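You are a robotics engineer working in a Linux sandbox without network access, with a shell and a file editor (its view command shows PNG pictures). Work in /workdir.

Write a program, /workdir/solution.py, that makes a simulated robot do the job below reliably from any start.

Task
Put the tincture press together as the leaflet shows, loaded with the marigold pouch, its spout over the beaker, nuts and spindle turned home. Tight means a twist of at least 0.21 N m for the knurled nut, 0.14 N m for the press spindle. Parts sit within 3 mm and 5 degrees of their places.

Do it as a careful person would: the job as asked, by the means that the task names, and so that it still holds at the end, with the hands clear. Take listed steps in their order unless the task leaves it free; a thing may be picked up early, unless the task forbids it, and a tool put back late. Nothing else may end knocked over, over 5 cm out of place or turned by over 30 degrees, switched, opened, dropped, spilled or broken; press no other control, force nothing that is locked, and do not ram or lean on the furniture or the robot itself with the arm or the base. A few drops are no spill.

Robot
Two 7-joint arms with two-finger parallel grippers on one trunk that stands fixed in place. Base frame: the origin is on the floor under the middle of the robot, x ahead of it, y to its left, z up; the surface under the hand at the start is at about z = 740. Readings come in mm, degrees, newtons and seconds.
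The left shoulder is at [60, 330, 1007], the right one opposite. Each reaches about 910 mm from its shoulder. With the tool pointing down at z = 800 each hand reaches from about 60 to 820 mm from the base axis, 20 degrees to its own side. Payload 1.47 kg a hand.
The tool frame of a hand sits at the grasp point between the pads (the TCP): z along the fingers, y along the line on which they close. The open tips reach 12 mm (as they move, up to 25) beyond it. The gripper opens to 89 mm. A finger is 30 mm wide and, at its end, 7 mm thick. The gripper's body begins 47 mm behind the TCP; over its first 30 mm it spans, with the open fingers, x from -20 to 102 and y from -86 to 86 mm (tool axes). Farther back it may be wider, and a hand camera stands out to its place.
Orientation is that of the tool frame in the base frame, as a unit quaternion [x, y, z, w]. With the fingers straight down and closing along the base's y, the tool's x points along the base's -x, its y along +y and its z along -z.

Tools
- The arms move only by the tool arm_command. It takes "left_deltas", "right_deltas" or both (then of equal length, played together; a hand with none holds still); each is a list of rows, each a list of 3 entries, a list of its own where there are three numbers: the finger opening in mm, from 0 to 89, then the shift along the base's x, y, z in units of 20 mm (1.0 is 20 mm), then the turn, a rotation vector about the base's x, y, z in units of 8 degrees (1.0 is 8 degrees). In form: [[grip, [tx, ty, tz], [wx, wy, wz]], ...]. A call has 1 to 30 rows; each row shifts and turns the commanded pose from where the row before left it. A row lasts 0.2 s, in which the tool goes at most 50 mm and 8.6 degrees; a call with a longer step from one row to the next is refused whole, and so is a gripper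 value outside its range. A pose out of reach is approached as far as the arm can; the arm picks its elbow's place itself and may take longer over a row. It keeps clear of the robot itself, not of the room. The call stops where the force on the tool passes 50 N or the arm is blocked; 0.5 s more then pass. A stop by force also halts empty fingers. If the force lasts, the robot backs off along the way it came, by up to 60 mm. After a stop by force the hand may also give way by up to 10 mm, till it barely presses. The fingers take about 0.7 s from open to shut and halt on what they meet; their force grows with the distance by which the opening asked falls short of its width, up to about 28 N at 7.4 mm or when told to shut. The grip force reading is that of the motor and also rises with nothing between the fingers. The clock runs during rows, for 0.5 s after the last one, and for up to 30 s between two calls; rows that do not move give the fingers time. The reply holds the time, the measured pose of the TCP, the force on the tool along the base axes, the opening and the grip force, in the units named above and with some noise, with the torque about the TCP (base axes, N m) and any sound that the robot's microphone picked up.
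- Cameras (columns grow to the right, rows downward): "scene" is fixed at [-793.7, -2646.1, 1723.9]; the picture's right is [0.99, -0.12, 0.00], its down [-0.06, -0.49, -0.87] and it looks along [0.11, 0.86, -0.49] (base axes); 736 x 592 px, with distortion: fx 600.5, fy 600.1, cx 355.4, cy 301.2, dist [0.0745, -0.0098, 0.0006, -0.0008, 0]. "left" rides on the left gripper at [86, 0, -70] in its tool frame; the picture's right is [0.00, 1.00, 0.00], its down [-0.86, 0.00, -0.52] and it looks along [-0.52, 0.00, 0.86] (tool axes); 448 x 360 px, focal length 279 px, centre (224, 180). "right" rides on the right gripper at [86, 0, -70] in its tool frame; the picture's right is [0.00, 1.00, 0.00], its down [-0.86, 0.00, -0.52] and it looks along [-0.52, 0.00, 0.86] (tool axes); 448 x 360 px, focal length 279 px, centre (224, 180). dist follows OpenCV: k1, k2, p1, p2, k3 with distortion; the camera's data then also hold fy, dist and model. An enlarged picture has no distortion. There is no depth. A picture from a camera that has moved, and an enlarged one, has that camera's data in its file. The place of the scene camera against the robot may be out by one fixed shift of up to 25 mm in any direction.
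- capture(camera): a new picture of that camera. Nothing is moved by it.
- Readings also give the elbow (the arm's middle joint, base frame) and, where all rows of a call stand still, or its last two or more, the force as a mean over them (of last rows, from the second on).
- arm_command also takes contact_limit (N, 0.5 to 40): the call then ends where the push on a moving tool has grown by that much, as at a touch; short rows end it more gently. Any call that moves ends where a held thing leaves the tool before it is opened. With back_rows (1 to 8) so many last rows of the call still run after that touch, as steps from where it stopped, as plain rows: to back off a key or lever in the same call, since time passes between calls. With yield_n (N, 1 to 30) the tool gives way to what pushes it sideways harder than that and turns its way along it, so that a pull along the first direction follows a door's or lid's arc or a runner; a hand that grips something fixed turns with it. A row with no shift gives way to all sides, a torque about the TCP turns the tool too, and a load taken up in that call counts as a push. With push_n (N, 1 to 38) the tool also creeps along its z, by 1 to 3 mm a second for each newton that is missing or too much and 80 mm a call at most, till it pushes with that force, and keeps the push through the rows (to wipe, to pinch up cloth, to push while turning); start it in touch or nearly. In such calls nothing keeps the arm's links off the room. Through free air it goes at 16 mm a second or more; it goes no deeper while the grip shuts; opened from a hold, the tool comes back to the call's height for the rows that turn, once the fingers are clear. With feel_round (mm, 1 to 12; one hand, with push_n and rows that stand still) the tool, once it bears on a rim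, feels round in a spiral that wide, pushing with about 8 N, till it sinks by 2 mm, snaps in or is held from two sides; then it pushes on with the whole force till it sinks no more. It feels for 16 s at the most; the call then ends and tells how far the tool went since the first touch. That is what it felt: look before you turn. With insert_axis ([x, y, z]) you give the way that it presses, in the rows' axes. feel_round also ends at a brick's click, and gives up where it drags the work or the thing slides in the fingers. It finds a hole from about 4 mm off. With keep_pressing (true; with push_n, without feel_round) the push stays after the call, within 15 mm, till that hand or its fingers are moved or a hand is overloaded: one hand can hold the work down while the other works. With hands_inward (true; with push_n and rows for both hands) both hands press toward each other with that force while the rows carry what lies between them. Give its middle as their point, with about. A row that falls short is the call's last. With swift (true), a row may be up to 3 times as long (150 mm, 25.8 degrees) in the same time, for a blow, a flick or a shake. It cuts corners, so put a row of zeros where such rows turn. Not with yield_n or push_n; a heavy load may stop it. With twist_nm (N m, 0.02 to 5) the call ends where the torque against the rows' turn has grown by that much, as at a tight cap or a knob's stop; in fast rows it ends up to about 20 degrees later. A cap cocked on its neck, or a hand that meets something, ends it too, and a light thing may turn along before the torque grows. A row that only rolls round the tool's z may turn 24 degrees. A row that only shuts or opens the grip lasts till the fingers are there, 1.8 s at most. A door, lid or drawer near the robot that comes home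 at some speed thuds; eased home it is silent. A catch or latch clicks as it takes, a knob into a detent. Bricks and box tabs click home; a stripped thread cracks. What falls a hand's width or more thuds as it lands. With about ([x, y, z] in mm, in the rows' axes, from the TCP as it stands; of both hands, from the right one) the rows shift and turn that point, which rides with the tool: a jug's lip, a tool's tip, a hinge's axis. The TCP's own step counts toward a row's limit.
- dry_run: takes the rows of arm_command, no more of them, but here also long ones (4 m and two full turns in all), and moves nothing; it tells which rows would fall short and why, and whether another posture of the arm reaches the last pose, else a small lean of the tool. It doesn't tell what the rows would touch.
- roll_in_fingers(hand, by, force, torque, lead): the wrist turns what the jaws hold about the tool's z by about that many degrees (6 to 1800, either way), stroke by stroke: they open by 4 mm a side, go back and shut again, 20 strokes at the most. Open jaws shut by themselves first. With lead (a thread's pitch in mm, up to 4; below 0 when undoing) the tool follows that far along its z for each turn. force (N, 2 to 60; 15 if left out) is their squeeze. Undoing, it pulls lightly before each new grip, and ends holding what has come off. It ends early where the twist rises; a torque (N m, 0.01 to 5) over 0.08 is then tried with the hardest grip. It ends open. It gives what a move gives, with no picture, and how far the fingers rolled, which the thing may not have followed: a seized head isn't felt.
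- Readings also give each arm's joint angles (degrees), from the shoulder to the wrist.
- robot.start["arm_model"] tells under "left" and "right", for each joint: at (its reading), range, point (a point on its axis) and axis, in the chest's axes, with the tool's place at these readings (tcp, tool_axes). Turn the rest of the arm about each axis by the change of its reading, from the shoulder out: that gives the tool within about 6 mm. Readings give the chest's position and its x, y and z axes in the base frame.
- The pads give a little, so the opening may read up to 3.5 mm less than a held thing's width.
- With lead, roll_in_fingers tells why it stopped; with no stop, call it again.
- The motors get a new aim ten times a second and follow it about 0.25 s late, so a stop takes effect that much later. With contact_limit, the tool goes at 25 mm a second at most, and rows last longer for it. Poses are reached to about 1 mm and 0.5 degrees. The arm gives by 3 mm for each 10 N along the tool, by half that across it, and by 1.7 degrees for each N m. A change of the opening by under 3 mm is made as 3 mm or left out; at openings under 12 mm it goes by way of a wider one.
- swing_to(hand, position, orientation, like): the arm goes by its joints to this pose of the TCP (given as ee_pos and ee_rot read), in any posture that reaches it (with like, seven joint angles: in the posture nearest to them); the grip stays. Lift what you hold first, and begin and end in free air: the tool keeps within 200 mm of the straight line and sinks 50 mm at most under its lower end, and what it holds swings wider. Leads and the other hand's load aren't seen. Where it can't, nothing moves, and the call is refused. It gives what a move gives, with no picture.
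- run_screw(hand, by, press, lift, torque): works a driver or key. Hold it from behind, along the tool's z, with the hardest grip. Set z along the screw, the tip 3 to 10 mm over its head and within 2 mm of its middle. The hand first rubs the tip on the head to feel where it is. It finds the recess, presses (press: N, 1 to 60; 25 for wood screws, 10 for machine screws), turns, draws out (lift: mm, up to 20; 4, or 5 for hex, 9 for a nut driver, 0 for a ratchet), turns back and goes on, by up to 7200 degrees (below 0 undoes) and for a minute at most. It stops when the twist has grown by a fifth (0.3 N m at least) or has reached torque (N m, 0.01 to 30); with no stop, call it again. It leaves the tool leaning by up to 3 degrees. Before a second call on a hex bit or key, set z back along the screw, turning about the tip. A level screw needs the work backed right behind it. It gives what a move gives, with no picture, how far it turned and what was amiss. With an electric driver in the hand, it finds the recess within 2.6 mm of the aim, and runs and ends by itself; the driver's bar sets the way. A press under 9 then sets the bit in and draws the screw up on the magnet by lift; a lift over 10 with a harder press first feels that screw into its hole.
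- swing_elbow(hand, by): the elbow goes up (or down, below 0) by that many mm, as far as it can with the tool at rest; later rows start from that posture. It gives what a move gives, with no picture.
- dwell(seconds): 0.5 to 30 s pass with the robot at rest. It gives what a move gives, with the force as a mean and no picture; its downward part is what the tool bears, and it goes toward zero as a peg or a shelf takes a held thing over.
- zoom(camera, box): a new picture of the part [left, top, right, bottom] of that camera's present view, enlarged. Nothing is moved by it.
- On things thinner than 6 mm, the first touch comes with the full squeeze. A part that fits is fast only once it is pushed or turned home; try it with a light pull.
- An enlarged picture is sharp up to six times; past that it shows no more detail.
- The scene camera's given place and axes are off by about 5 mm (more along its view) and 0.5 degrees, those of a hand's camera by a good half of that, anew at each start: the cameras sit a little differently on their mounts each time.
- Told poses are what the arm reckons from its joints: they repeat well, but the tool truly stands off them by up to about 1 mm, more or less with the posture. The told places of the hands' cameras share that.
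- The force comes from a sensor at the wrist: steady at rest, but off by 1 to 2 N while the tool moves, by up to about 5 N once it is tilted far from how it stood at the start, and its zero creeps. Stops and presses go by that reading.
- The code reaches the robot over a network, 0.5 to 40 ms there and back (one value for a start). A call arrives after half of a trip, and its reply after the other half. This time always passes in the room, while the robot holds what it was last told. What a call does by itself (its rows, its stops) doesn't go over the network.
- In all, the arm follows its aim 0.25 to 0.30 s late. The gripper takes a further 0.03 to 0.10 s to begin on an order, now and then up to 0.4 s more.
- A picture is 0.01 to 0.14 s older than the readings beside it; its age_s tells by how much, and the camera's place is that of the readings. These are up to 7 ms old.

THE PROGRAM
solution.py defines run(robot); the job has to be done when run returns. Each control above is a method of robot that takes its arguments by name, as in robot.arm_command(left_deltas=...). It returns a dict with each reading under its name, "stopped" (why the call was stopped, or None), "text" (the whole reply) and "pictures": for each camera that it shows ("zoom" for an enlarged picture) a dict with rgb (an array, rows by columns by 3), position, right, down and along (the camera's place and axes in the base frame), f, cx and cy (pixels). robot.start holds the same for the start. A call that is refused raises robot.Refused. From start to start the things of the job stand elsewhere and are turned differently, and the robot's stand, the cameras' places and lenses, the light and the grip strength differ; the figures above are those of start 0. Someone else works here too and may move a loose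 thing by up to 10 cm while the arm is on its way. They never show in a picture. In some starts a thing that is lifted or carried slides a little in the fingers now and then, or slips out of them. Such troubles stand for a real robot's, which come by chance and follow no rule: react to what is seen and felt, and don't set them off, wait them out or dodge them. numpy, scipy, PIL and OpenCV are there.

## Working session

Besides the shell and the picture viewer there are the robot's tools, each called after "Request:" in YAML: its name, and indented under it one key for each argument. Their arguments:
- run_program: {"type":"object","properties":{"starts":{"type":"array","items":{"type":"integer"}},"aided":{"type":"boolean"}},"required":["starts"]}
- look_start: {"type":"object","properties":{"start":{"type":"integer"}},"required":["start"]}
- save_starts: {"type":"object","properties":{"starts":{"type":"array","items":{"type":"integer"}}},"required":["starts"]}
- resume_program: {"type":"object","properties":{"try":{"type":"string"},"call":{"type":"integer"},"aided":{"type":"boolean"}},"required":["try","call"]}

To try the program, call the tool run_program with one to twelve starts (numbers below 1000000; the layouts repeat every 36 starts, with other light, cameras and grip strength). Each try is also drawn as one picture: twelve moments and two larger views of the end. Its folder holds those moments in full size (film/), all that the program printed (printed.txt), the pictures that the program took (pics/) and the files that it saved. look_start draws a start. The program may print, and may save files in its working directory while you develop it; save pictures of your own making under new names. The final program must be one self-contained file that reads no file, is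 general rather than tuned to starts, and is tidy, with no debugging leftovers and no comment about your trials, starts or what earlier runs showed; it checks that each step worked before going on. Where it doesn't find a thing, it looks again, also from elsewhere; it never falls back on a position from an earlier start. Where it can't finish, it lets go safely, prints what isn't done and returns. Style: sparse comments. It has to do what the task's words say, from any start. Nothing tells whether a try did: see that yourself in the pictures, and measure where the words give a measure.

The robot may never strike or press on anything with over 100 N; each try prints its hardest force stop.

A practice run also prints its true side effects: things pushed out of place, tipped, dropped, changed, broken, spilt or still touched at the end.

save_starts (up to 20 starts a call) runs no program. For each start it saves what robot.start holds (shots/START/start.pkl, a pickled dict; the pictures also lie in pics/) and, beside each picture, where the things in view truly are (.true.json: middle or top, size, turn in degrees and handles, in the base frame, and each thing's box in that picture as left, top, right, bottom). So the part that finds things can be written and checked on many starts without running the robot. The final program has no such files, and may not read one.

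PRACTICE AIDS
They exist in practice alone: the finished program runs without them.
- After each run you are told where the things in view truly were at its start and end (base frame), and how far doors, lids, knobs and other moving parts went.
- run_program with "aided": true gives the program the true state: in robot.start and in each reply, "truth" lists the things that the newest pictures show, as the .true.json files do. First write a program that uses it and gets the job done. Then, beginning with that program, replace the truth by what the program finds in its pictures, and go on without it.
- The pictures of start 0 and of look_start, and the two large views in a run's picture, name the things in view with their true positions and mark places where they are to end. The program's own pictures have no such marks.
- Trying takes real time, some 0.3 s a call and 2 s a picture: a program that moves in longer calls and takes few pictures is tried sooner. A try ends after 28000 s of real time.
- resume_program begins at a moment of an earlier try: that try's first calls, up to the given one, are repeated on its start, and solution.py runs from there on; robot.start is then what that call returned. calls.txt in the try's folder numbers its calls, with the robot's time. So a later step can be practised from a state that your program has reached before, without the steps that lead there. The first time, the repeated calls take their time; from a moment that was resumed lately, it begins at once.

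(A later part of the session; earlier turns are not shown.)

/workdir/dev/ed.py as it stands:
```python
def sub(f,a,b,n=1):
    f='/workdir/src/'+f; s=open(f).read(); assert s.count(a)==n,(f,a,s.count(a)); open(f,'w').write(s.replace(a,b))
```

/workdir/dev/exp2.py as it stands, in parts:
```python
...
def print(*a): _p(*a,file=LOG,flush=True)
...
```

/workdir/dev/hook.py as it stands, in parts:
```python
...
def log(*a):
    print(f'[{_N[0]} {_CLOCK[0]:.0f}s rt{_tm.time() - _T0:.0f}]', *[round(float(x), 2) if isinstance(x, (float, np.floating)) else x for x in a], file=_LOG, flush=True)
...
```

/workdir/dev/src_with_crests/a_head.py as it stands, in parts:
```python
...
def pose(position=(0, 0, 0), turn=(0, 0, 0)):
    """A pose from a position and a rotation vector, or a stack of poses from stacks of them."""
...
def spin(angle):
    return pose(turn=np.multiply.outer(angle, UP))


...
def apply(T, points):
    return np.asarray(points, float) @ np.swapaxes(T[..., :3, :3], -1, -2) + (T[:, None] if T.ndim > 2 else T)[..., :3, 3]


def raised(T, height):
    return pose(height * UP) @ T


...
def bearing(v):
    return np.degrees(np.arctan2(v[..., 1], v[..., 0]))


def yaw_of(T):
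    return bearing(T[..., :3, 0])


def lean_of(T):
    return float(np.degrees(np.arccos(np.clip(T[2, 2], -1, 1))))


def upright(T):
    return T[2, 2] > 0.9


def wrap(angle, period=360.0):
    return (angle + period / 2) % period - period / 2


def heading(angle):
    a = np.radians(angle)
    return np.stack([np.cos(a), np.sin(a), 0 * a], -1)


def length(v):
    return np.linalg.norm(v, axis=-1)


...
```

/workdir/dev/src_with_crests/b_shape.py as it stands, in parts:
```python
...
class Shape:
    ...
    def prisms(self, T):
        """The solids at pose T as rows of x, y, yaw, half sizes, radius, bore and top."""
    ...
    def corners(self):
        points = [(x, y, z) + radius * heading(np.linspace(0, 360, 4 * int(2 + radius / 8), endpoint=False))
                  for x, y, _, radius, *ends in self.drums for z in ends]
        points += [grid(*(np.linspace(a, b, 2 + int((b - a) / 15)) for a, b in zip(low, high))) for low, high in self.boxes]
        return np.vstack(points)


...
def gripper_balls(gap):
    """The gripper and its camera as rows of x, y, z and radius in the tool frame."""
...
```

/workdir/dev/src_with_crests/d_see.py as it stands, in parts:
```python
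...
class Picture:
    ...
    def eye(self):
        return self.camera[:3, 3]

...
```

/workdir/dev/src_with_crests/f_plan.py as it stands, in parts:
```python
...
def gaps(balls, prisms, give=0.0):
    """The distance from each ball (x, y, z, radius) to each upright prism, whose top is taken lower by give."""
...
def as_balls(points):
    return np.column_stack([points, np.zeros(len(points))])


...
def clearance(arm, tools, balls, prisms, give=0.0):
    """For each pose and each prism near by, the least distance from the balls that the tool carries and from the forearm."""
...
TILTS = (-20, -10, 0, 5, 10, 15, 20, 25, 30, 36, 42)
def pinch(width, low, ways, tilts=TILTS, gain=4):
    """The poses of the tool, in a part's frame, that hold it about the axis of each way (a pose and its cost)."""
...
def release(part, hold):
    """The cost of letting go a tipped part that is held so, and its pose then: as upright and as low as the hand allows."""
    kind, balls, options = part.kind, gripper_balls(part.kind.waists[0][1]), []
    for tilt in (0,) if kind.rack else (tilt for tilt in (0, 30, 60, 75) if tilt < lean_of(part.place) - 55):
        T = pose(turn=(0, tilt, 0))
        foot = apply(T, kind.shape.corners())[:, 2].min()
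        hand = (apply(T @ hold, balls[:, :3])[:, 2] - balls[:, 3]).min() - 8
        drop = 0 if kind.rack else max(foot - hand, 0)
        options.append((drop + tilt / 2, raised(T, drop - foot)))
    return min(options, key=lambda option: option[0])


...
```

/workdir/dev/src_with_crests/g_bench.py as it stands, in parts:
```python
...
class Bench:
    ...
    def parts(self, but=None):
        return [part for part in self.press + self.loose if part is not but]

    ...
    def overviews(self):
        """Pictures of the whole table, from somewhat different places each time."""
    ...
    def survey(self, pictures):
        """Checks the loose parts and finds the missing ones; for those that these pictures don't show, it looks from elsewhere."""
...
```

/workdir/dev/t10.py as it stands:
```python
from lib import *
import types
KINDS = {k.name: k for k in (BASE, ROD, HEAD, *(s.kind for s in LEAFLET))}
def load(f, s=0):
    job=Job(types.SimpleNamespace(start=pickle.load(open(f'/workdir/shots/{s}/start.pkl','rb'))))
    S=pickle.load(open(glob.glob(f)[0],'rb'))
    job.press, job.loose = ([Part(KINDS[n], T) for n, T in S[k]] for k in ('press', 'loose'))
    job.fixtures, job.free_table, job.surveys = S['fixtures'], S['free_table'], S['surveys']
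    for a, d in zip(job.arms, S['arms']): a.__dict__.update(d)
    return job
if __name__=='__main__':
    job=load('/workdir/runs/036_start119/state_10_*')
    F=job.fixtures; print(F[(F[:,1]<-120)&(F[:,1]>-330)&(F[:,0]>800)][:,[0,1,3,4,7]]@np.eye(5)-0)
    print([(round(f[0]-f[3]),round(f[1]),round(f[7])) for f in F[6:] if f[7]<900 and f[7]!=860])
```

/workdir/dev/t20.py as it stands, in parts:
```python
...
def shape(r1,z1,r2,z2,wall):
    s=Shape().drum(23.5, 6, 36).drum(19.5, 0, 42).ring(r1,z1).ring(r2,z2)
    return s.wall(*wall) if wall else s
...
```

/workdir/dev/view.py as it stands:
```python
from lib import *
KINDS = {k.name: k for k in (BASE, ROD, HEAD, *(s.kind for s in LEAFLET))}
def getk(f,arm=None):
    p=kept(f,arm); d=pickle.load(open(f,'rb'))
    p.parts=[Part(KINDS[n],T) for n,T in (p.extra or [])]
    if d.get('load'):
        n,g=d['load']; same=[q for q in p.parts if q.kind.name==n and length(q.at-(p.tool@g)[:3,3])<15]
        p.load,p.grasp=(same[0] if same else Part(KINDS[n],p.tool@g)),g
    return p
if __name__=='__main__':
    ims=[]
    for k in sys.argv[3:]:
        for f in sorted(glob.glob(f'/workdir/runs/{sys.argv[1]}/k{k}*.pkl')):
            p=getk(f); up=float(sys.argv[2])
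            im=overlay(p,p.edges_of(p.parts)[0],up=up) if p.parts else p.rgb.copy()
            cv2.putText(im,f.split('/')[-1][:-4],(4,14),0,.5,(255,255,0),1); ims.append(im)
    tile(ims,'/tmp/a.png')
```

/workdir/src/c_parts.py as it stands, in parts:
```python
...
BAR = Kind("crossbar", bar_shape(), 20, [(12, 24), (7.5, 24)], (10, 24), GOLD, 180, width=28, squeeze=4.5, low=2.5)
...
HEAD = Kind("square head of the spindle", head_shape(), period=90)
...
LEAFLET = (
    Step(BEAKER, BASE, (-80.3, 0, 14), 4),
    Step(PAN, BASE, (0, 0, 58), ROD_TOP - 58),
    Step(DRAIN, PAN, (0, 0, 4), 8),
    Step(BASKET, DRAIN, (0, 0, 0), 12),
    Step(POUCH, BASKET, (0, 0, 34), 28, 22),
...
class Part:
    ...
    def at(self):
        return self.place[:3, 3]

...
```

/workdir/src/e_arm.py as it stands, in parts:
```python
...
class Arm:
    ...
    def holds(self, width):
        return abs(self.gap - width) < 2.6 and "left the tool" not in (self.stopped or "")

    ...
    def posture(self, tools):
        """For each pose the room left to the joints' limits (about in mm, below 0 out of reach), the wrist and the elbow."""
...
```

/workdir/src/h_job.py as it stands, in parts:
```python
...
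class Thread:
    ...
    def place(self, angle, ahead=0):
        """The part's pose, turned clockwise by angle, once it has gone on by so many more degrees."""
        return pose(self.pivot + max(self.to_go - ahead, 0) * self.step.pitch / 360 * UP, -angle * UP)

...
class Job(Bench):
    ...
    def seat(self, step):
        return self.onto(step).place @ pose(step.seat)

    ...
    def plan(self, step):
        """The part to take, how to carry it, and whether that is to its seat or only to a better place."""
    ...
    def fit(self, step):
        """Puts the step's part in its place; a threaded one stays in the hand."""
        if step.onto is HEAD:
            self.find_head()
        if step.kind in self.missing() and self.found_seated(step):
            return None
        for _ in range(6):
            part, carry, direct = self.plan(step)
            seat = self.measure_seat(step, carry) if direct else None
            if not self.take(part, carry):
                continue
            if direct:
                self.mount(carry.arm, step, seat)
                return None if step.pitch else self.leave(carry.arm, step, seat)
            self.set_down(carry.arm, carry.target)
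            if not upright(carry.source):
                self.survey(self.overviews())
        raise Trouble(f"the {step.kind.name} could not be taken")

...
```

```bash
cd /workdir/runs && for d in 047*; do echo $d; grep -E "TROUBLE|FAIL|STOP|HOLD|Error|Trouble|MISS" $d/log.txt | cut -c1-200; grep -A12 LATE $d/log.txt | cut -c1-300 | head -30; grep -E "DRAG" $d/log.txt | cut -d']' -f2- | cut -c1-200;  done; tail -45 047_start42/log.txt | cut -c1-200 | grep -v "^ "
```

```text
047_start42
[167 162s rt155] TROUBLE Lost('the juice pan is not where it was') [array([ 340.2,  409.8, 1129.9]), array([340.9, 219.9, 770.2])] [([473.0, 193.0, 750.0], 0)]
[300 292s rt288] STOP stopped in row 6 (left hand): the held thing left the tool; the commanded pose is now the measured one
[300 292s rt288] TROUBLE Lost('the drain plate slipped from the fingers') [array([660.6, 108.5, 790. ]), array([ 339.9, -410.1, 1129.4])] [([660.0, 111.0, 746.0], 0)]
[457 464s rt438] STOP stopped in row 11 (left hand): the held thing left the tool; the commanded pose is now the measured one
[457 464s rt438] TROUBLE Lost('the marigold pouch slipped from the fingers') [array([ 531.6,   24.8, 1022.3]), array([ 339.8, -410.1, 1129.7])] [([535.0, 211.0, 763.0], 90)]
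[598 557s rt517] FAIL Traceback (most recent call last):
ValueError: min() iterable argument is empty
047_start43
[229 253s rt252] TROUBLE Trouble('the juice pan did not go down to its seat') [array([ 340.1,  409.9, 1129.7]), array([ 661.3,  -11.6, 1000.7])] [([694.0, -32.0, 976.0], 2)]
[402 482s rt461] HOLD right 20.9 [ 0.38 20.    0.  ]
[468 572s rt610] MISS [ 0.61  0.34 -2.7 ] [0.17 0.08 0.  ]
[478 585s rt631] MISS [ 0.97 -0.02 -1.8 ] [0.17 0.08 0.  ]
[551 680s rt800] MISS [ 1.49 -0.29 -1.3 ] [0.17 0.08 0.  ]
[467 570s rt608] LATE [ 0.61  0.34 -2.5 ] [-118.6, -50.7, 128.3, 78.0, 37.5, 50.4, 7.8] clock: 570.2
left_ee_pos: [339.9, 410.1, 1129.7]
left_ee_rot: [0.985, -0.003, 0.173, 0.001]
left_contact_force: [-1.3, 0.3, 0.0]
left_mean force: [-1.25, 0.33, 0.06]
left_wrist_torque: [-0.05, -0.17, -0.01]
left_finger_gap: 55.5
left_grasp_force: 0.0
left_joint angles: [-3.7, -52.3, -9.7, 136.4, -3.9, 76.0, -11.0]
left_elbow: [-141.0, 326.0, 1227.0]
right_ee_pos: [703.5, -30.4, 901.2]
right_ee_rot: [0.985, 0.003, 0.173, -0.002]
right_contact_force: [-0.4, 0.6, 0.8]
--
[477 584s rt630] LATE [ 0.97  0.08 -1.6 ] [-118.8, -51.1, 128.3, 77.1, 37.6, 50.9, 8.1] clock: 583.6
left_ee_pos: [339.9, 410.1, 1129.7]
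left_ee_rot: [0.985, -0.003, 0.173, 0.001]
left_contact_force: [-1.1, 0.3, 0.1]
left_mean force: [-1.17, 0.31, 0.07]
left_wrist_torque: [-0.04, -0.15, -0.01]
left_finger_gap: 55.5
left_grasp_force: 0.1
left_joint angles: [-3.7, -52.3, -9.7, 136.4, -3.9, 76.0, -11.0]
left_elbow: [-141.1, 325.9, 1227.0]
right_ee_pos: [704.9, -28.4, 902.3]
right_ee_rot: [0.985, 0.003, 0.174, -0.002]
right_contact_force: [-0.5, 1.0, 0.7]
--
[550 678s rt799] LATE [ 1.49 -0.29 -1.3 ] [-118.5, -51.7, 127.0, 77.0, 39.1, 51.4, 7.0] clock: 678.1
left_ee_pos: [339.9, 410.1, 1129.7]
 DRAG d1 True z 0.45 asked [2.27 2.99] tool [2.1 1.6] moved [1.96 1.56] [-0.65 -0.24  2.27] [-1.76 -1.28  3.39]
 DRAG d1 True z 0.45 asked [2.23 2.51] tool [2.5 1.8] moved [2.04 1.82] [-0.5  -0.29  2.25] [-1.64 -0.87  2.92]
 DRAG d2 True z 0.45 asked [-1.74 -0.39] tool [-0.9 -0.2] moved [-0.52  0.04] [-1.14 -0.33  2.88] [ 0.49 -0.03  2.51]
 DRAG d2 True z 0.35 asked [0.05 1.37] tool [0.7 0.6] moved [0.63 0.52] [-1.49 -0.6   3.23] [-2.2  -1.14  3.47]
 DRAG p2 True z 0.45 asked [-1.85 -0.94] tool [-2.  -0.6] moved [-0.43 -0.25] [-0.7  -0.29  1.52] [0.04 0.38 2.03]
 DRAG p2 True z 0.45 asked [ 0.44 -1.86] tool [-0.3 -1.8] moved [-0.32 -1.41] [-0.34 -0.25  1.44] [-0.71  0.37  1.04]
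 DRAG p4 True z 0.55 asked [-1.1   0.72] tool [-0.3  0.1] moved [0.39 0.08] [-1.62  0.17  2.71] [ 0.23 -0.52  3.08]
 DRAG p4 True z 0.35 asked [-0.8   2.74] tool [-0.2  2.6] moved [0.65 2.53] [-1.19 -0.29  2.62] [ 0.2  -1.25  3.23]
 DRAG d1 True z 0.55 asked [-2.14 -1.88] tool [-2.  -1.6] moved [-1.09 -1.22] [-0.55 -0.08  2.13] [-0.27  0.63  2.51]
 DRAG d1 True z 0.35 asked [ 0.39 -2.32] tool [-0.6 -1.5] moved [-0.47 -1.43] [-0.3  -0.38  1.86] [-0.17  0.69  2.81]
 DRAG d2 True z 0.55 asked [-0.58  0.77] tool [-0.1  0.1] moved [-0.19  0.14] [-1.01 -0.39  2.97] [ 0.39 -0.61  2.74]
 DRAG d2 True z 0.45 asked [ 1.59 -0.33] tool [ 1.2 -0.1] moved [ 1.16 -0.08] [-0.89 -0.39  3.24] [-1.83 -0.13  3.63]
 DRAG p2 True z 0.35 asked [-1.55  0.71] tool [-1.7  0.5] moved [-0.11  0.03] [-0.54 -0.04  1.16] [ 0.06 -0.51  1.55]
 DRAG p2 True z 0.45 asked [-0.13 -1.09] tool [-0.1 -1.9] moved [ 0.04 -0.71] [-0.32 -0.08  1.39] [-0.49  0.32  0.73]
 DRAG p4 True z 0.15 asked [-1.48  1.39] tool [0.  0.2] moved [0.09 0.23] [-1.19 -0.35  2.37] [-1.05 -1.42  3.1 ]
 DRAG p4 True z 0.45 asked [0.44 0.27] tool [0.4 0.3] moved [1.03 0.21] [-1.42  0.01  2.49] [-1.21 -0.42  3.08]
047_start46
[167 164s rt159] STOP stopped in row 9 (left hand): the held thing left the tool; the commanded pose is now the measured one
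[167 164s rt159] TROUBLE Lost('the juice pan slipped from the fingers') [array([583.2, 342.2, 809.4]), array([ 340. , -410.1, 1129.1])] [([607.0, 313.0, 750.0], 0)]
[381 396s rt389] HOLD left 21.07 [-0.1 20.   0. ]
[445 481s rt523] MISS [ 1.77  0.03 -3.8 ] [ 0.25 -0.04  0.03]
[455 494s rt548] MISS [ 1.49 -0.08 -3.6 ] [ 0.02 -0.04 -0.01]
[519 577s rt689] MISS [ 2.08  0.25 -4.3 ] [ 0.02 -0.04 -0.01]
[529 591s rt710] MISS [ 1.95  0.07 -3.4 ] [-0.23 -0.04  0.06]
[444 479s rt522] LATE [ 1.77 -0.07 -3.7 ] [30.5, 40.0, -3.5, 77.1, -10.1, 45.8, 34.0] clock: 479.1
left_ee_pos: [704.4, 18.8, 900.8]
left_ee_rot: [0.985, -0.001, 0.174, -0.002]
left_contact_force: [-0.6, -0.1, -0.4]
left_mean force: [-0.74, 0.02, 0.03]
left_wrist_torque: [0.0, -0.1, 0.0]
left_finger_gap: 0.0
left_grasp_force: 22.0
left_joint angles: [30.5, 40.0, -3.5, 77.1, -10.1, 45.8, 34.0]
left_elbow: [258.0, 216.9, 1198.0]
right_ee_pos: [340.2, -410.0, 1130.4]
right_ee_rot: [0.985, 0.0, 0.171, 0.0]
right_contact_force: [-0.3, 0.5, 1.0]
--
[454 493s rt547] LATE [ 1.49 -0.08 -3.6 ] [30.1, 39.8, -3.3, 77.4, -10.0, 45.5, 33.8] clock: 492.7
left_ee_pos: [705.0, 21.1, 900.8]
left_ee_rot: [0.985, -0.001, 0.174, 0.0]
left_contact_force: [-1.0, -0.1, -0.2]
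left_mean force: [-0.84, -0.07, -0.08]
left_wrist_torque: [0.0, -0.14, 0.0]
left_finger_gap: 0.0
left_grasp_force: 21.9
left_joint angles: [30.1, 39.8, -3.3, 77.4, -10.0, 45.5, 33.8]
left_elbow: [258.0, 218.1, 1199.1]
right_ee_pos: [340.2, -410.0, 1130.4]
right_ee_rot: [0.985, 0.0, 0.171, 0.0]
right_contact_force: [-0.1, 0.3, 0.7]
--
[518 576s rt688] LATE [ 2.08  0.25 -4.2 ] [30.1, 39.9, -2.9, 77.3, -10.4, 45.5, 34.2] clock: 575.5
left_ee_pos: [704.6, 19.2, 900.3]
 DRAG d1 True z -0.11 asked [ 1.87 -0.74] tool [ 1.2 -0.1] moved [0.91 0.  ] [-0.59 -0.68  1.95] [-1.54  0.34  2.85]
 DRAG d1 True z -0.01 asked [-1.    0.26] tool [-1.  0.] moved [-0.64  0.03] [-0.52  0.23  2.01] [ 0.48 -0.09  2.66]
 DRAG d2 True z -0.01 asked [ 1.61 -0.76] tool [ 0.4 -0.3] moved [ 0.97 -0.45] [-1.16  0.5   2.75] [-1.82  0.57  2.97]
 DRAG d2 True z -0.11 asked [-0.98  1.18] tool [-0.5  0.3] moved [-0.52  0.39] [-1.42  0.72  2.78] [ 0.12 -0.6   2.74]
 DRAG p2 True z -0.01 asked [ 1.16 -0.7 ] tool [ 1.3 -0.5] moved [ 1.05 -0.41] [-0.68  0.42  2.08] [-1.17  0.25  1.75]
 DRAG p2 True z -0.01 asked [ 1.8  -1.69] tool [ 1.5 -1.5] moved [ 1.95 -1.45] [-0.68  0.39  1.98] [-0.51  0.45  1.11]
 DRAG p4 True z -0.11 asked [-1.85  1.15] tool [-0.3  0.2] moved [ 0.51 -0.26] [-1.71  0.55  3.08] [ 0.38 -0.65  4.02]
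 DRAG p4 True z 0.09 asked [-1.89  3.56] tool [-1.4  1.9] moved [-0.1   1.33] [-1.96  0.46  3.19] [-1.71 -0.82  4.05]
 DRAG d1 True z -0.11 asked [-2.25  0.08] tool [-2.1  0.1] moved [-1.05  0.03] [-0.76  0.26  1.96] [0.25 0.01 2.65]
 DRAG d1 True z -0.01 asked [-0.81 -2.11] tool [-1.  -0.4] moved [-0.42 -0.35] [-0.27  0.26  1.87] [0.5  1.12 2.61]
 DRAG d2 True z -0.01 asked [-0.79  0.4 ] tool [-0.4  0.1] moved [-0.05 -0.07] [-1.26  0.56  2.78] [0.49 0.04 2.66]
 DRAG d2 True z -0.01 asked [ 0.13 -1.56] tool [ 0.1 -0.2] moved [ 0.22 -0.19] [-0.94  0.47  2.75] [-1.35  1.53  3.12]
 DRAG p2 True z -0.01 asked [-0.96  0.65] tool [-1.2  0.9] moved [-0.7   0.58] [-0.68  0.27  1.97] [ 0.23 -0.9   2.62]
 DRAG p2 True z 0.09 asked [1.94 0.05] tool [ 1.  -0.5] moved [ 1.44 -0.41] [-0.54  0.17  1.87] [-1.34  0.26  1.63]
 DRAG p4 True z -0.11 asked [-1.7   0.49] tool [-0.6  0.6] moved [ 0.66 -0.3 ] [-1.66  0.59  3.25] [ 0.47 -0.39  3.66]
 DRAG p4 True z -0.01 asked [-3.1   2.86] tool [-2.3  1.6] moved [-0.13  0.35] [-1.67  0.72  3.1 ] [ 0.18 -1.41  4.  ]
047_start47
[170 168s rt161] STOP stopped in row 8 (right hand): the held thing left the tool; the commanded pose is now the measured one
[170 168s rt161] TROUBLE Lost('the juice pan slipped from the fingers') [array([ 339.7,  410.2, 1129.8]), array([513.4, 126.9, 998.2])] [([508.0, 134.0, 750.0], 0)]
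[301 289s rt277] TROUBLE Lost('the drain plate is not where it was') [array([ 340. ,  410. , 1129.7]), array([486. ,  18.4, 764.9])] [([534.0, 51.0, 746.0], 0)]
[386 358s rt334] STOP stopped in row 8 (right hand): the held thing left the tool; the commanded pose is now the measured one
[386 358s rt334] TROUBLE Lost('the drain plate slipped from the fingers') [array([ 339.9,  410.4, 1129.7]), array([533.8,  51.6, 798.6])] [([530.0, 50.0, 746.0], 0)]
[541 524s rt473] STOP stopped in row 9 (left hand): the held thing left the tool; the commanded pose is now the measured one
[541 524s rt473] TROUBLE Lost('the marigold pouch slipped from the fingers') [array([674.3, 170.7, 830.5]), array([ 339.5, -409.9, 1130.1])] [([675.0, 164.0, 761.0], 0)]
[642 611s rt553] HOLD right 21.01 [-0.4 15.   0. ]
[708 700s rt704] MISS [ 0.44  0.51 -3.  ] [-0.14  0.07 -0.31]
[718 713s rt726] MISS [ 1.21  0.12 -3.9 ] [ 0.09 -0.17 -0.28]
[782 795s rt870] MISS [ 0.9   0.19 -2.1 ] [-0.04  0.07 -0.18]
[792 809s rt892] MISS [ 0.87  0.24 -3.7 ] [ 0.19  0.05 -0.15]
[707 698s rt703] LATE [ 0.54  0.51 -2.9 ] [3.4, 30.0, 25.9, 94.4, -26.5, 47.3, 41.7] clock: 697.9
left_ee_pos: [340.3, 410.0, 1129.9]
left_ee_rot: [0.985, 0.001, 0.173, 0.002]
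left_contact_force: [0.9, 0.3, 0.8]
left_mean force: [0.94, 0.25, 0.6]
left_wrist_torque: [-0.14, 0.18, -0.02]
left_finger_gap: 56.0
left_grasp_force: 0.0
left_joint angles: [4.9, -53.7, -14.1, 136.1, -9.6, 76.8, -4.7]
left_elbow: [-144.1, 359.9, 1222.0]
right_ee_pos: [651.5, -78.6, 900.5]
right_ee_rot: [0.992, -0.006, 0.13, 0.002]
right_contact_force: [0.1, 0.0, -0.5]
--
[717 711s rt725] LATE [ 1.21  0.12 -3.8 ] [3.9, 29.5, 24.8, 95.3, -25.6, 46.1, 41.1] clock: 711.3
left_ee_pos: [340.3, 410.0, 1129.9]
left_ee_rot: [0.985, 0.001, 0.173, 0.002]
left_contact_force: [0.8, 0.3, 0.6]
left_mean force: [0.78, 0.32, 0.46]
left_wrist_torque: [-0.13, 0.15, -0.03]
left_finger_gap: 56.0
left_grasp_force: 0.0
left_joint angles: [4.9, -53.7, -14.1, 136.1, -9.6, 76.8, -4.7]
left_elbow: [-144.1, 359.9, 1222.0]
right_ee_pos: [651.5, -80.9, 899.5]
right_ee_rot: [0.991, -0.006, 0.132, 0.0]
right_contact_force: [0.0, 0.0, -0.5]
--
[781 794s rt869] LATE [ 0.8   0.29 -2.1 ] [9.1, 28.8, 18.7, 94.8, -21.3, 45.9, 38.5] clock: 793.5
left_ee_pos: [340.3, 410.0, 1129.9]
 DRAG d1 True z 0.12 asked [ 0.37 -2.25] tool [-0.3 -1.3] moved [-0.13 -1.72] [-0.77  0.03  2.03] [-0.48  1.51  2.64]
 DRAG d1 True z 0.02 asked [-0.36 -2.56] tool [-0.8 -2.9] moved [ 0.34 -1.8 ] [-0.4   0.05  2.05] [-0.57  1.41  2.62]
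 DRAG d2 True z 0.12 asked [0.16 1.27] tool [0.3 0.8] moved [0.45 0.59] [-1.21 -0.56  3.26] [-1.19 -1.07  3.51]
 DRAG d2 True z 0.02 asked [ 1.33 -0.8 ] tool [0.8 0.2] moved [-0.29 -0.26] [-1.52 -0.54  3.12] [-2.14  0.36  3.28]
 DRAG p2 True z 0.02 asked [-0.    0.94] tool [0.1 0.3] moved [0.2  0.47] [-0.9  -0.34  2.32] [-0.63 -0.79  2.69]
 DRAG p2 True z 0.32 asked [0.65 2.5 ] tool [0.3 2.6] moved [0.7  1.55] [-0.62 -0.2   2.39] [-0.74 -0.82  1.93]
 DRAG p4 True z 0.12 asked [-0.9  -1.08] tool [ 0.  -0.1] moved [0.68 0.1 ] [-2.21 -0.88  3.95] [-1.49  0.08  4.19]
 DRAG p4 True z 0.22 asked [-2.51 -3.18] tool [-1.5 -1.4] moved [ 0.04 -0.19] [-1.87 -0.69  3.38] [0.07 1.52 4.29]
 DRAG d1 True z 0.12 asked [-1.62 -0.99] tool [-1.2 -1.1] moved [-0.28 -0.96] [-0.03  0.41  2.04] [-0.03  0.97  3.01]
 DRAG d1 True z 0.12 asked [-1.75  2.13] tool [-1.3  1.9] moved [-1.31  0.88] [-0.67 -0.38  2.33] [-0.1  -1.28  3.16]
 DRAG d2 True z 0.12 asked [-0.04 -0.91] tool [-0.1 -0.1] moved [0.32 0.09] [-1.38 -0.82  3.18] [-0.24  0.48  2.73]
 DRAG d2 True z 0.22 asked [-2.51 -1.46] tool [-1.9 -1.1] moved [-0.96 -0.44] [-1.46 -0.79  3.15] [-0.01  0.86  2.86]
 DRAG p2 True z 0.02 asked [ 0.6  -0.57] tool [0.2 0.1] moved [ 0.29 -0.03] [-0.72 -0.41  2.28] [-0.87 -0.14  2.26]
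 DRAG p2 True z 0.12 asked [0.07 1.65] tool [-0.2  0.3] moved [0.12 0.1 ] [-0.84 -0.29  2.11] [-0.23 -1.41  2.69]
 DRAG p4 True z 0.22 asked [ 0.2  -0.64] tool [ 0.  -0.1] moved [0.8  0.25] [-1.63 -0.53  3.58] [-1.07  0.16  4.24]
 DRAG p4 True z 0.02 asked [-1.87 -2.68] tool [-0.7 -0.6] moved [ 0.08 -0.3 ] [-1.65 -0.93  3.77] [0.12 1.38 4.01]
[429 428s rt411] load press basket 0.74 0.74 0.74 [ 0.11  0.    0.06  0.02 -0.17  0.  ] ERR [ 1.  -1.   0.6] yaw 4.0 tilt 0/0.2 true [558. -31. 840.]
[431 431s rt414]   entry (0, 0) [-0.72 -0.1  -0.11 -0.1   0.03 -0.17] ERR [ 1.1 -0.3  0.2] yaw 4.0 tilt 0/0.1 true [557. -31. 820.]
[432 434s rt418]   down -1.11 False [ 0.21 -0.01  2.69] [0.18 0.33]
[435 437s rt420] LEFT press basket 0.65 [-0.14  0.44  0.    0.    0.    0.  ] ERR [ 0.9 -0.4  1.3] yaw 5.0 tilt 0/0.0 true [558. -31. 802.]
[435 437s rt421] PLAN marigold pouch direct 15.14 left 46.5 [-50.   5.   0.] [-50.3   5.    0. ] [591.55 190.44 740.  ] [558.9  -31.42 837.3 ] 0.0 0.0
[442 446s rt425] frame 0.6 [ 0.01  0.16  0.    0.    0.   -0.03]
[445 448s rt427] seat 0.74 [-0.01 -0.16 -0.64  0.    0.    0.  ] [558.79 -31.35 836.66] 0.0 ERR [ 0.8 -0.3  0.7] yaw 5.0 tilt 0/0.0 true [558. -31. 802.]
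[449 453s rt430] hover marigold pouch 0.66 [-0.74  1.1   0.  ] ERR [0.8 0.5 0. ] yaw 16.0 tilt 0/0.0 true [590. 191. 740.]
[452 457s rt432] low 0.64 [-0.25  0.38  0.  ] ERR [0.6 0.9 0. ] yaw 16.0 tilt 0/0.0 true [590. 191. 740.]
[453 459s rt433] grip 46.4 26.9 [ 0.02 -0.22  0.29] grasp [-0.38  0.   -0.1 ] y -0.04
[455 462s rt436] load marigold pouch 0.66 0.66 0.65 [-0.18  0.03 -0.01 -0.03 -0.13 -0.  ] ERR [-0.2  0.1  0.2] yaw 16.0 tilt 0/0.2 true [591. 192. 785.]
[457 464s rt438] STOP stopped in row 11 (left hand): the held thing left the tool; the commanded pose is now the measured one
[457 464s rt438] SOUND heard: thud
[457 464s rt438] TROUBLE Lost('the marigold pouch slipped from the fingers') [array([ 531.6,   24.8, 1022.3]), array([ 339.8, -410.1, 1129.7])] [([535.0, 211.0, 763.0], 90)]
[517 491s rt465] spotted marigold pouch 0.77 [533.5  232.42 763.5 ] -84.2 90.0
[517 491s rt465] SURVEY missing [] odd {'marigold pouch': ([535.0, 211.0, 763.0], 90, 6.0)}
[517 491s rt466] PLAN marigold pouch RELAY 526.23 left 46.5 [95.8 20.   0. ] [-10. -40.   0.] [533.5  232.42 763.5 ] [420.   260.   750.35] 90.0 30.0
[523 502s rt472] hover marigold pouch 0.7 [-0.3   0.26  0.  ] LYING err [0.3 0.8 0.5] tilt 90/90.0 yaw 6.0/-84 centre [535.0, 211.0, 763.0]
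[523 502s rt472] lies [(0.8, 90), (0.48, 0)]
[526 507s rt475] low 0.61 [-0.31 -0.13  0.  ] LYING err [0.1 0.7 0.5] tilt 90/90.0 yaw 6.0/-84 centre [535.0, 211.0, 763.0]
[527 509s rt476] grip 47.2 27.3 [-0.03 -0.69  0.37] grasp [ 0.1  0.  -0.5] y 0.27
[529 511s rt479] load marigold pouch 0.51 0.53 0.54 [ 0.12  0.05  0.82 -0.    0.13  0.  ] LYING err [-0.1  0.9  1.1] tilt 90/89.7 yaw 6.0/-84 centre [535.0, 211.0, 809.0]
[532 516s rt483] load marigold pouch 0.65 0.64 0.64 [-0.25  0.02 -0.13 -0.   -0.13 -0.  ] LYING err [ 1.2 -0.1  0.1] tilt 30/30.3 yaw -43.0/170 centre [408.0, 262.0, 828.0]
[598 557s rt517] FAIL Traceback (most recent call last):
ValueError: min() iterable argument is empty
```

```bash
cd /workdir/runs && tail -32 047_start42/log.txt | cut -c1-200 | grep -A30 FAIL; grep -B12 -A3 "did not go down" 047_start43/log.txt | cut -c1-220
```

```text
[598 557s rt517] FAIL Traceback (most recent call last):
  File "solution.py", line 1925, in run
    for step in LEAFLET[:5]: job.persist(job.fit, step)
                             ~~~~~~~~~~~^^^^^^^^^^^^^^^
  File "solution.py", line 1817, in persist
    return action(step)
  File "solution.py", line 1707, in fit
    part, carry, direct = self.plan(step)
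                          ~~~~~~~~~^^^^^^
  File "solution.py", line 1425, in plan
    cost, carry = self.righting(part)
                  ~~~~~~~~~~~~~^^^^^^
  File "solution.py", line 1458, in righting
    costs, rests = map(np.array, zip(*(release(part, hold) for hold in grips[0].holds)))
                                 ~~~^^^^^^^^^^^^^^^^^^^^^^^^^^^^^^^^^^^^^^^^^^^^^^^^^^^
  File "solution.py", line 1458, in <genexpr>
    costs, rests = map(np.array, zip(*(release(part, hold) for hold in grips[0].holds)))
                                       ~~~~~~~^^^^^^^^^^^^
  File "solution.py", line 1125, in release
    return min(options, key=lambda option: option[0])
ValueError: min() iterable argument is empty

[214 237s rt229]   down 149.35 False [-0.39  0.05  1.04] [-1.38  0.83]
[215 239s rt231]   stall 149.31 [-0.19  0.03  1.  ] [ 0.03 -0.05 -0.01]
[216 239s rt231] load juice pan 0.53 0.54 0.54 [ 0.08  0.05  0.   -0.02 -0.08  0.26] ERR [2.2 0.4 2.3] yaw -1.5 tilt 2/0.0 true [704.3 -29.6 945. ]
[218 240s rt234] load juice pan 0.55 0.57 0.6 [0.1  0.01 0.04 0.02 0.01 0.07] ERR [2.3 0.8 1.6] yaw -1.4 tilt 2/0.4 true [704.3 -30.6 964. ]
[220 243s rt237]   entry [ 1. -1.] [ 0.63 -1.38  0.33 -0.28 -0.01  0.18] ERR [3.  0.3 1.7] yaw -0.8 tilt 2/0.3 true [705.3 -31.8 955. ]
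[221 246s rt240]   down 149.73 True [-0.7   1.22  0.65] [-0.27 -0.58]
[222 247s rt242]   stall 149.47 [-1.32  1.75  1.24] [ 0.   -0.03 -0.03]
[223 247s rt242] load juice pan 0.52 0.59 0.58 [1.48 0.05 2.03 0.14 0.91 0.8 ] ERR [ 2.3  0.5 -0.4] yaw -0.1 tilt 0/0.6 true [705.3 -31.8 950. ]
[225 251s rt247]   down 151.01 True [0.1  0.02 0.25] [-0.96 -0.41]
[226 252s rt249]   stall 150.72 [0.3  0.35 0.8 ] [ 0.04 -0.05  0.01]
[227 252s rt249] load juice pan 0.54 0.57 0.55 [ 1.14 -0.94  0.08 -0.    0.1  -0.1 ] ERR [ 1.2 -0.2  3.8] yaw -0.1 tilt 2/0.8 true [704.3 -30.8 945. ]
[229 253s rt252] load juice pan 0.57 0.57 0.57 [ 0.11 -0.01  0.03 -0.06  0.06 -0.02] ERR [ 0.9 -0.3  3.8] yaw -0.2 tilt 2/0.8 true [704.3 -31.8 962. ]
[229 253s rt252] TROUBLE Trouble('the juice pan did not go down to its seat') [array([ 340.1,  409.9, 1129.7]), array([ 661.3,  -11.6, 1000.7])] [([694.0, -32.0, 976.0], 2)]
[234 259s rt258] load juice pan 0.54 0.54 0.54 [-0.05 -0.01 -0.01 -0.09  0.09  0.04] ERR [ 0.4 -0.2  3.3] yaw -0.7 tilt 2/0.2 true [540.2 220.4 797. ]
[238 266s rt266] PLAN juice pan direct 31.26 right 4.9 [-74.99 -10.     0.  ] [-120.01  -10.     -0.  ] [541.04 220.18 740.12] [707.67 -30.21 797.94] 0.0 0.0
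[252 280s rt276] frame 0.65 [-0.01  0.1   0.    0.    0.   -0.02]
```

```bash
cd /workdir/dev && cat t17.py; cat lay.py; grep -h -B1 "is not where it was" ../runs/0{3[6-9],4}*/log.txt | grep -E "hover|low" | grep ERR | sed 's/\[[0-9]* [0-9]*s rt[0-9]*\]//' | cut -c1-140 | awk '!seen[$0]++' | grep -v "921\. 373" | head -60
```

```text
from t10 import *
import time
def hop(job,arm,goal):
    arm.aim=route(arm,goal,job.prisms())[-1]
import lib
for f in sorted(sum((glob.glob(f'/workdir/runs/{a}/state_0_*') for a in sys.argv[1:]),[])):
    job=load(f); line=f'{f.split("/")[3]} {job.press[0].at[:2].astype(int)} F{len(job.fixtures)} '; t0=time.process_time(); cost=[0]
    lib.log=lambda *a: cost.__setitem__(0,a[3]) if a[0]=='PLAN' else None
    for st in LEAFLET:
        k=st.kind
        if st.onto is HEAD: job.press.append(Part(HEAD,raised(job.press[-1].place,99)@spin(20)))
        try:
            for _ in range(3):
                part,c,direct=job.plan(st); arm=c.arm; arm.gap=arm.opening=c.width+PLAY
                if cost[0]>60 or not direct: line+=f"{k.name.split()[-1][:4]} {arm.hand[0]}{tool_angles(c.hold)[1]:.0f} w{c.width}:{cost[0]:.0f}{'' if direct else ' RELAY'+str(c.target[:2,3].astype(int))} "
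                for a in job.arms: a.aim=a.rest
                if direct:
                    over=raised(c.target,job.rise(st))@c.hold; g=job.guides(st)
                    for stand in ([stood_back(over)] if len(g)==1 else [stood_back(pose((r.at-over[:3,3])*(1,1,0))@over) for r in g]): hop(job,arm,stand)
                    hop(job,arm,raised(c.target,st.depth+25)@c.hold)
                hop(job,arm,raised(c.source@c.hold,HOVER))
                job.loose.remove(part); arm.load,arm.grasp=part,inverse(c.hold); arm.gap=arm.opening=c.width; arm.aim=raised(c.source@c.hold,k.lift)
                if direct: hop(job,arm,stood_back(over)); hop(job,arm,over)
                else: hop(job,arm,raised(c.target,k.lift)@c.hold)
                arm.load=None; part.place=raised(c.target,-st.sink*direct); (job.press if direct else job.loose).append(part)
                if direct: break
            if st.pitch:
                a,start,sweep=best_stroke(job.arms,part,job.prisms(but=part))
                if sweep<100: line+=f'sweep {k.name[-3:]} {a.hand[0]}{sweep} '
                a.aim=a.rest; hop(job,a,raised(start,35+st.sink))
        except Trouble as e:
            line+=f'!!! {k.name}: {e} '
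            for a in job.arms: a.load=None
            job.press.append(Part(k,raised(job.seat(st),-st.sink)))
    print(line,f'{time.process_time()-t0:.0f}s',flush=True)
import json,pickle,numpy as np
def layout(s):
    out=[]
    for c in ('scene','left','right'):
        for x in json.load(open(f'/workdir/shots/{s}/pics/000_{c}.true.json'))['things']:
            if not any(o['name']==x['name'] and o['centre']==x['centre'] for o in out): out.append(x)
    return out
if __name__=='__main__':
    import collections
    A=collections.defaultdict(list)
    for s in range(36):
        L=layout(s)
        sp=[x for x in L if x['name']=='press spindle'][0]['centre']
        ax=np.array([sp[0]-38,sp[1]+300])
        line=f'{s:2d} ax {ax} '
        for x in L:
            A[x['name']].append(list(x['centre'][:2])+list(np.array(x['centre'][:2])-ax)+[np.hypot(x['centre'][0]-60,x['centre'][1]-330),np.hypot(x['centre'][0]-60,x['centre'][1]+330),x['yaw']])
            if x['name'] not in('spacer tube','press spindle'): line+=f"{x['name'].split()[-1][:4] if 'plate' not in x['name'] else x['name'][:5]}({x['centre'][0]:.0f},{x['centre'][1]:.0f}) "
            if x['name']=='leaflet': line+=str(x['yaw'])+str(x['size'])
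        print(line)
    for k,v in A.items():
        v=np.array(v); print(k,len(v),v.min(0).round(),v.max(0).round(), np.minimum(v[:,4],v[:,5]).max().round())
 hover juice pan 0.03 [-4.64  2.37  0.  ] ERR [  3.1   7.8 139.4] yaw 13.5 tilt 0/1.2 true [694.2 -28.3 798. ]
 hover press basket 0.06 [ 8.1  -7.63  0.  ] ERR [76.1  0.1  0. ] yaw 57.0 tilt 0/0.0 true [714. 337. 740.]
 low 0.03 [ 3.43 -5.62  0.  ] ERR [-19.4  61.    0. ] yaw -0.8 tilt 0/0.0 true [ 513. -418.  740.]
 low 0.05 [-4.23 -4.11  0.  ] ERR [-100.2   20.3    0.3] yaw -142.0 tilt 0/0.0 true [424. -99. 740.]
 hover juice pan 0.09 [ -8.56 -10.58   0.  ] ERR [-6.7 -9.5 75.5] yaw 0.6 tilt 0/5.0 true [706.3 -30.  798. ]
 low 0.0 [0.23 0.03 0.  ] ERR [-71.5  -2.2   0. ] yaw -107.0 tilt 0/0.0 true [599. 413. 740.]
 low 0.04 [-3.93  5.32  0.  ] ERR [-54.7  35.1   0. ] yaw -4.5 tilt 0/0.0 true [469.5 125.  740. ]
 low -0.0 [ 0.02 -0.06  0.  ] ERR [-38.   63.2   0. ] yaw -97.0 tilt 0/0.0 true [527. 297. 740.]
 low 0.05 [ 1.53 -1.08  0.  ] ERR [ 53.6 -39.3   0. ] yaw 144.0 tilt 0/0.0 true [708. 362. 740.]
 low 0.03 [-5.47  5.62  0.  ] ERR [ 79.  -38.2   0. ] yaw 108.0 tilt 0/0.0 true [551. 404. 740.]
 low 0.01 [-2.   -2.35  0.  ] ERR [ 46.4 -80.1   0. ] yaw 84.0 tilt 0/0.0 true [590. 396. 740.]
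 low 0.09 [ 5.47 -3.87  0.  ] ERR [-50.8   0.8   0. ] yaw -76.0 tilt 0/0.0 true [453. 270. 740.]
 low 0.01 [2.91 1.33 0.  ] ERR [33.8 74.4  0. ] yaw -152.0 tilt 0/0.0 true [739. 284. 740.]
 low 0.04 [ 5.42 -5.02  0.  ] ERR [ -0.6 -86.5   0. ] yaw 14.0 tilt 0/0.0 true [825. 264. 740.]
 low 0.04 [-4.21  4.72  0.  ] ERR [-85.4   2.1   0. ] yaw -6.5 tilt 0/0.0 true [464.1 198.2 740. ]
 low 0.02 [0.09 0.1  0.  ] ERR [-48.  -32.4   0. ] yaw 158.0 tilt 0/0.0 true [534.  51. 740.]
```

```bash
cd /workdir/dev && python - <<'EOF'
from ed import sub
sub('f_plan.py','''    for tilt in (0,) if kind.rack else (tilt for tilt in (0, 30, 60, 75) if tilt < lean_of(part.place) - 55):
''','''    for tilt in [0] + [tilt for tilt in (30, 60, 75) if tilt < lean_of(part.place) - 55 and not kind.rack]:
''')
sub('h_job.py','''            if not upright(carry.source):
                self.survey(self.overviews())
''','''            if 20 < lean_of(carry.target) < 80:
                self.loose.remove(part)
            if not upright(carry.source):
                self.survey(self.overviews())
''')
EOF
cat t10.py | head -30; ls ../runs/04[0-3]*/state_0_* | wc -l; nproc
cat > t37.py <<'EOF'
from t10 import *
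import time, lib, multiprocessing as mp, os
def work(f):
    job=load(f); rng=np.random.default_rng(1); out=[]
    for st in LEAFLET:
        k=st.kind
        if st.onto is HEAD: job.press.append(Part(HEAD,raised(job.press[-1].place,99)@spin(20)))
        try: part,c,direct=job.plan(st)
        except Trouble as e: out.append((k.name,'base',f,0,0)); part=next(p for p in job.loose if p.kind is k); c=None
        if not k.rack:
            home=part.place; n=0; loose=job.loose
            job.loose=[p for p in loose if p is part or p.kind is not k]
            for _ in range(60):
                part.place=pose(rng.uniform(50,100)*heading(rng.uniform(0,360)))@home
                pr=np.vstack([job.fixtures[:4]]+[p.shape.prisms(p.place) for p in job.parts(but=part)]); pr[:,6]=0
                if gaps(as_balls(apply(part.place,part.shape.corners())*(1,1,0)),pr).min()<10: continue
                cell=job.free_table[length(job.free_table[:,:2]-part.at[:2]).argmin()]
                if cell[3]<k.radius*0.7: continue
                far=min(length((part.at-a.shoulder)[:2]) for a in job.arms)
                try: job.plan(st); out.append((k.name,'ok',f,part.at[:2].round(),far))
                except Trouble: out.append((k.name,'no',f,part.at[:2].round(),far))
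                n+=1
                if n==int(os.environ.get('N',4)): break
            part.place=home; job.loose=loose
        job.loose.remove(part); part.place=raised(job.seat(st),-st.sink); job.press.append(part)
    return out
if __name__=='__main__':
    fs=sorted(sum((glob.glob(f'/workdir/runs/{a}/state_0_*') for a in sys.argv[1:]),[]))
    R=sum(mp.Pool(4).map(work,fs),[])
    pickle.dump(R,open('/tmp/R37.pkl','wb'))
    print(len(fs),collections.Counter(r[1] for r in R))
    for r in R:
        if r[1]!='ok': print(r[0],r[1],r[2].split('/')[3],r[3],round(r[4]))
EOF
time OMP_NUM_THREADS=1 timeout 570 python t37.py "04[013]*"
```

```text
from lib import *
import types
KINDS = {k.name: k for k in (BASE, ROD, HEAD, *(s.kind for s in LEAFLET))}
def load(f, s=0):
    job=Job(types.SimpleNamespace(start=pickle.load(open(f'/workdir/shots/{s}/start.pkl','rb'))))
    S=pickle.load(open(glob.glob(f)[0],'rb'))
    job.press, job.loose = ([Part(KINDS[n], T) for n, T in S[k]] for k in ('press', 'loose'))
    job.fixtures, job.free_table, job.surveys = S['fixtures'], S['free_table'], S['surveys']
    for a, d in zip(job.arms, S['arms']): a.__dict__.update(d)
    return job
if __name__=='__main__':
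    job=load('/workdir/runs/036_start119/state_10_*')
    F=job.fixtures; print(F[(F[:,1]<-120)&(F[:,1]>-330)&(F[:,0]>800)][:,[0,1,3,4,7]]@np.eye(5)-0)
    print([(round(f[0]-f[3]),round(f[1]),round(f[7])) for f in F[6:] if f[7]<900 and f[7]!=860])
26
2
26 Counter({'ok': 991, 'no': 34})
knurled nut no 040_start145 [ 680. -194.] 634
drain plate no 040_start146 [831. -10.] 835
drain plate no 040_start146 [839.  -7.] 844
crossbar no 040_start146 [ 922. -217.] 870
drain plate no 040_start149 [799. 204.] 750
knurled nut no 040_start149 [688.   0.] 709
pressing plate no 040_start151 [873. 140.] 835
knurled nut no 040_start151 [814. -29.] 812
knurled nut no 040_start151 [878. -79.] 855
knurled nut no 040_start151 [840. -36.] 833
knurled nut no 040_start151 [830. -38.] 823
knurled nut no 040_start155 [ 962. -214.] 909
knurled nut no 040_start155 [ 947. -247.] 891
beaker no 041_start157 [751. 168.] 710
knurled nut no 041_start157 [ 746. -136.] 713
knurled nut no 041_start157 [ 634. -123.] 610
crossbar no 041_start158 [ 844. -253.] 788
drain plate no 041_start159 [680. 166.] 641
drain plate no 041_start159 [675. 145.] 642
drain plate no 041_start159 [679. 143.] 647
crossbar no 041_start159 [679. -42.] 683
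crossbar no 041_start159 [669. -71.] 662
knurled nut no 041_start191 [ 962. -214.] 909
knurled nut no 041_start191 [ 947. -247.] 891
beaker no 043_start20 [746.  46.] 743
drain plate no 043_start23 [ 804. -186.] 757
drain plate no 043_start23 [806. -13.] 811
drain plate no 043_start23 [ 876. -100.] 848
drain plate no 043_start23 [876. -38.] 866
knurled nut no 043_start24 [600.  89.] 591
knurled nut no 043_start24 [631.  44.] 639
drain plate no 043_start27 [790. -27.] 791
pressing plate no 043_start27 [787.  -7.] 795
beaker no 043_start28 [628.  13.] 651
real	1m52.711s
user	3m6.726s
sys	0m29.219s
```

```bash
cd /workdir/dev && cat > t38.py <<'EOF'
from t10 import *
import lib
R=[r for r in pickle.load(open('/tmp/R37.pkl','rb')) if r[1]=='no']
def setup(r):
    job=load(r[2])
    for st in LEAFLET:
        k=st.kind; part=next(p for p in job.loose if p.kind is k)
        if k.name==r[0]:
            job.loose=[p for p in job.loose if p is part or p.kind is not k]
            part.place=pose((*(r[3]-part.at[:2]),0))@part.place; return job,st,part
        job.loose.remove(part); part.place=raised(job.seat(st),-st.sink); job.press.append(part)
def best(job,part,tilts,play,free_min,room_min,only=None):
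    k=part.kind; g=pinch(k.width,k.low,[(np.eye(4),0)] if k is not BAR else [(pose((0,a,0))@spin(90),0) for a in (0,-25,25,-50,50)],tilts)
    tools=((part.place@spin(np.arange(0,360,k.period or 10)))@g.holds[:,None]).reshape(-1,4,4); out=-99
    for arm in job.arms:
        room=np.minimum(arm.posture(tools)[0],arm.posture(raised(tools,45))[0]); turn=wrap(yaw_of(tools)-bearing(tools[:,:3,3]-arm.shoulder))
        able=(room>room_min)&(abs(turn)<150)&(arm.side*tools[:,1,3]>-260)
        if able.any(): out=max(out,clearance(arm,tools[able],gripper_balls(k.width+play),job.prisms(but=part) if only is None else only,4).min(1).max())
    return out
W=(-50,-40,-30,*TILTS,50,58,66)
if __name__=='__main__':
  for r in R:
    job,st,part=setup(r); real=np.vstack([job.fixtures[:4]]+[p.shape.prisms(p.place) for p in job.parts(but=part)])
    print(r[0][-9:],r[2].split('/')[3][4:],r[3],(part.at-job.press[0].at)[:2].round(),round(r[4]),np.round([best(job,part,TILTS,16,0,6),best(job,part,W,16,0,6),best(job,part,W,9,0,6),best(job,part,W,9,0,0),best(job,part,W,9,0,0,real)],1))
EOF
python t38.py
```

```text
urled nut start145 [ 680. -194.] [ 122. -164.] 634 [ 0.8  0.8  1.8  1.8 55.1]
ain plate start146 [831. -10.] [123.  20.] 835 [-1.2 -1.2 -1.2 -1.2 -1.2]
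ain plate start146 [839.  -7.] [131.  23.] 844 [-9.7 -9.7 -9.7 -3.  -3. ]
crossbar start146 [ 922. -217.] [ 214. -187.] 870 [-99 -99 -99 -99 -99]
ain plate start149 [799. 204.] [190. 134.] 750 [  2.4   2.4   2.4   2.4 100.5]
urled nut start149 [688.   0.] [ 79. -70.] 709 [3.  3.  5.2 5.2 5.2]
ing plate start151 [873. 140.] [165. 170.] 835 [ -1.6   0.4   1.    6.1 105.1]
urled nut start151 [814. -29.] [106.   1.] 812 [-10.1 -10.1 -11.  -10.4 -10.4]
urled nut start151 [878. -79.] [170. -49.] 855 [-17.1 -17.1 -17.1  -7.   21.3]
urled nut start151 [840. -36.] [132.  -6.] 833 [-18.3  -7.1  -4.3  -4.3  -4.3]
urled nut start151 [830. -38.] [122.  -8.] 823 [-10.9 -10.9 -11.6   1.3   1.3]
urled nut start155 [ 962. -214.] [ 304. -134.] 909 [-99 -99 -99 -99 -99]
urled nut start155 [ 947. -247.] [ 289. -167.] 891 [-99 -99 -99 -99 -99]
beaker start157 [751. 168.] [143. 149.] 710 [ 0.   0.   0.   3.  81.5]
urled nut start157 [ 746. -136.] [ 138. -155.] 713 [ 0.   0.   0.   0.  73.5]
urled nut start157 [ 634. -123.] [  26. -142.] 610 [ 0.8  0.8  0.1  0.1 19.5]
crossbar start158 [ 844. -253.] [ 236. -223.] 788 [-99 -99 -99 -99 -99]
ain plate start159 [680. 166.] [172.  96.] 641 [-2.7 -2.7 -0.9 -0.9 49.1]
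ain plate start159 [675. 145.] [167.  75.] 642 [ 0.   0.   0.   0.  57.3]
ain plate start159 [679. 143.] [171.  73.] 647 [ 0.   0.   0.   0.  57.1]
crossbar start159 [679. -42.] [ 171. -112.] 683 [-5.5 -5.5 -3.7 -3.7 80.6]
crossbar start159 [669. -71.] [ 161. -141.] 662 [ 1.9  2.   4.1  4.1 81.3]
urled nut start191 [ 962. -214.] [ 304. -134.] 909 [-99 -99 -99 -99 -99]
urled nut start191 [ 947. -247.] [ 289. -167.] 891 [-99 -99 -99 -99 -99]
beaker start20 [746.  46.] [188. 126.] 743 [ 1.  1.  1.  1. 63.]
ain plate start23 [ 804. -186.] [  96. -207.] 757 [-4.6 -4.6 -4.6 -3.6 -3.6]
ain plate start23 [806. -13.] [ 98. -34.] 811 [-1.9 -1.9 -1.9 -1.9 -1.9]
ain plate start23 [ 876. -100.] [ 168. -121.] 848 [ 3.4  3.4  3.4 11.2 18. ]
ain plate start23 [876. -38.] [168. -59.] 866 [-99 -99 -99 -99 -99]
urled nut start24 [600.  89.] [143.  69.] 591 [ 4.3  4.3  5.3  5.3 77.2]
urled nut start24 [631.  44.] [174.  24.] 639 [-4.4 -4.4 -4.4 -4.4 99. ]
ain plate start27 [790. -27.] [183.   2.] 791 [ 0.   0.   0.   0.  24.8]
ing plate start27 [787.  -7.] [180.  22.] 795 [ 0.8  0.8  1.2  5.  70.3]
beaker start28 [628.  13.] [170.  -7.] 651 [ 1.9  1.9  1.7  1.7 93.4]
```

```bash
cd /workdir/dev && python - <<'EOF'
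from view import *
ims=[]
for n in ('539_hover','542_low','624_hover','627_low'):
    p=getk(glob.glob(f'/workdir/runs/045_start38/k*_{n}.pkl')[0]); ims.append(cv2.resize(p.rgb,None,fx=1.6,fy=1.6,interpolation=cv2.INTER_CUBIC))
for r in ('045_start29','045_start34'):
    for l in open(f'/workdir/runs/{r}/log.txt'):
        if 'hover beaker' in l:
            n=l[1:].split()[0]; p=getk(glob.glob(f'/workdir/runs/{r}/k*_{n}_hover.pkl')[0]); ims.append(cv2.resize(p.rgb,None,fx=1.6,fy=1.6,interpolation=cv2.INTER_CUBIC))
cv2.imwrite('/tmp/a.png',np.vstack([np.hstack(ims[i:i+2]) for i in (0,2,4)])[...,::-1])
EOF
```

```text
(no output)
```

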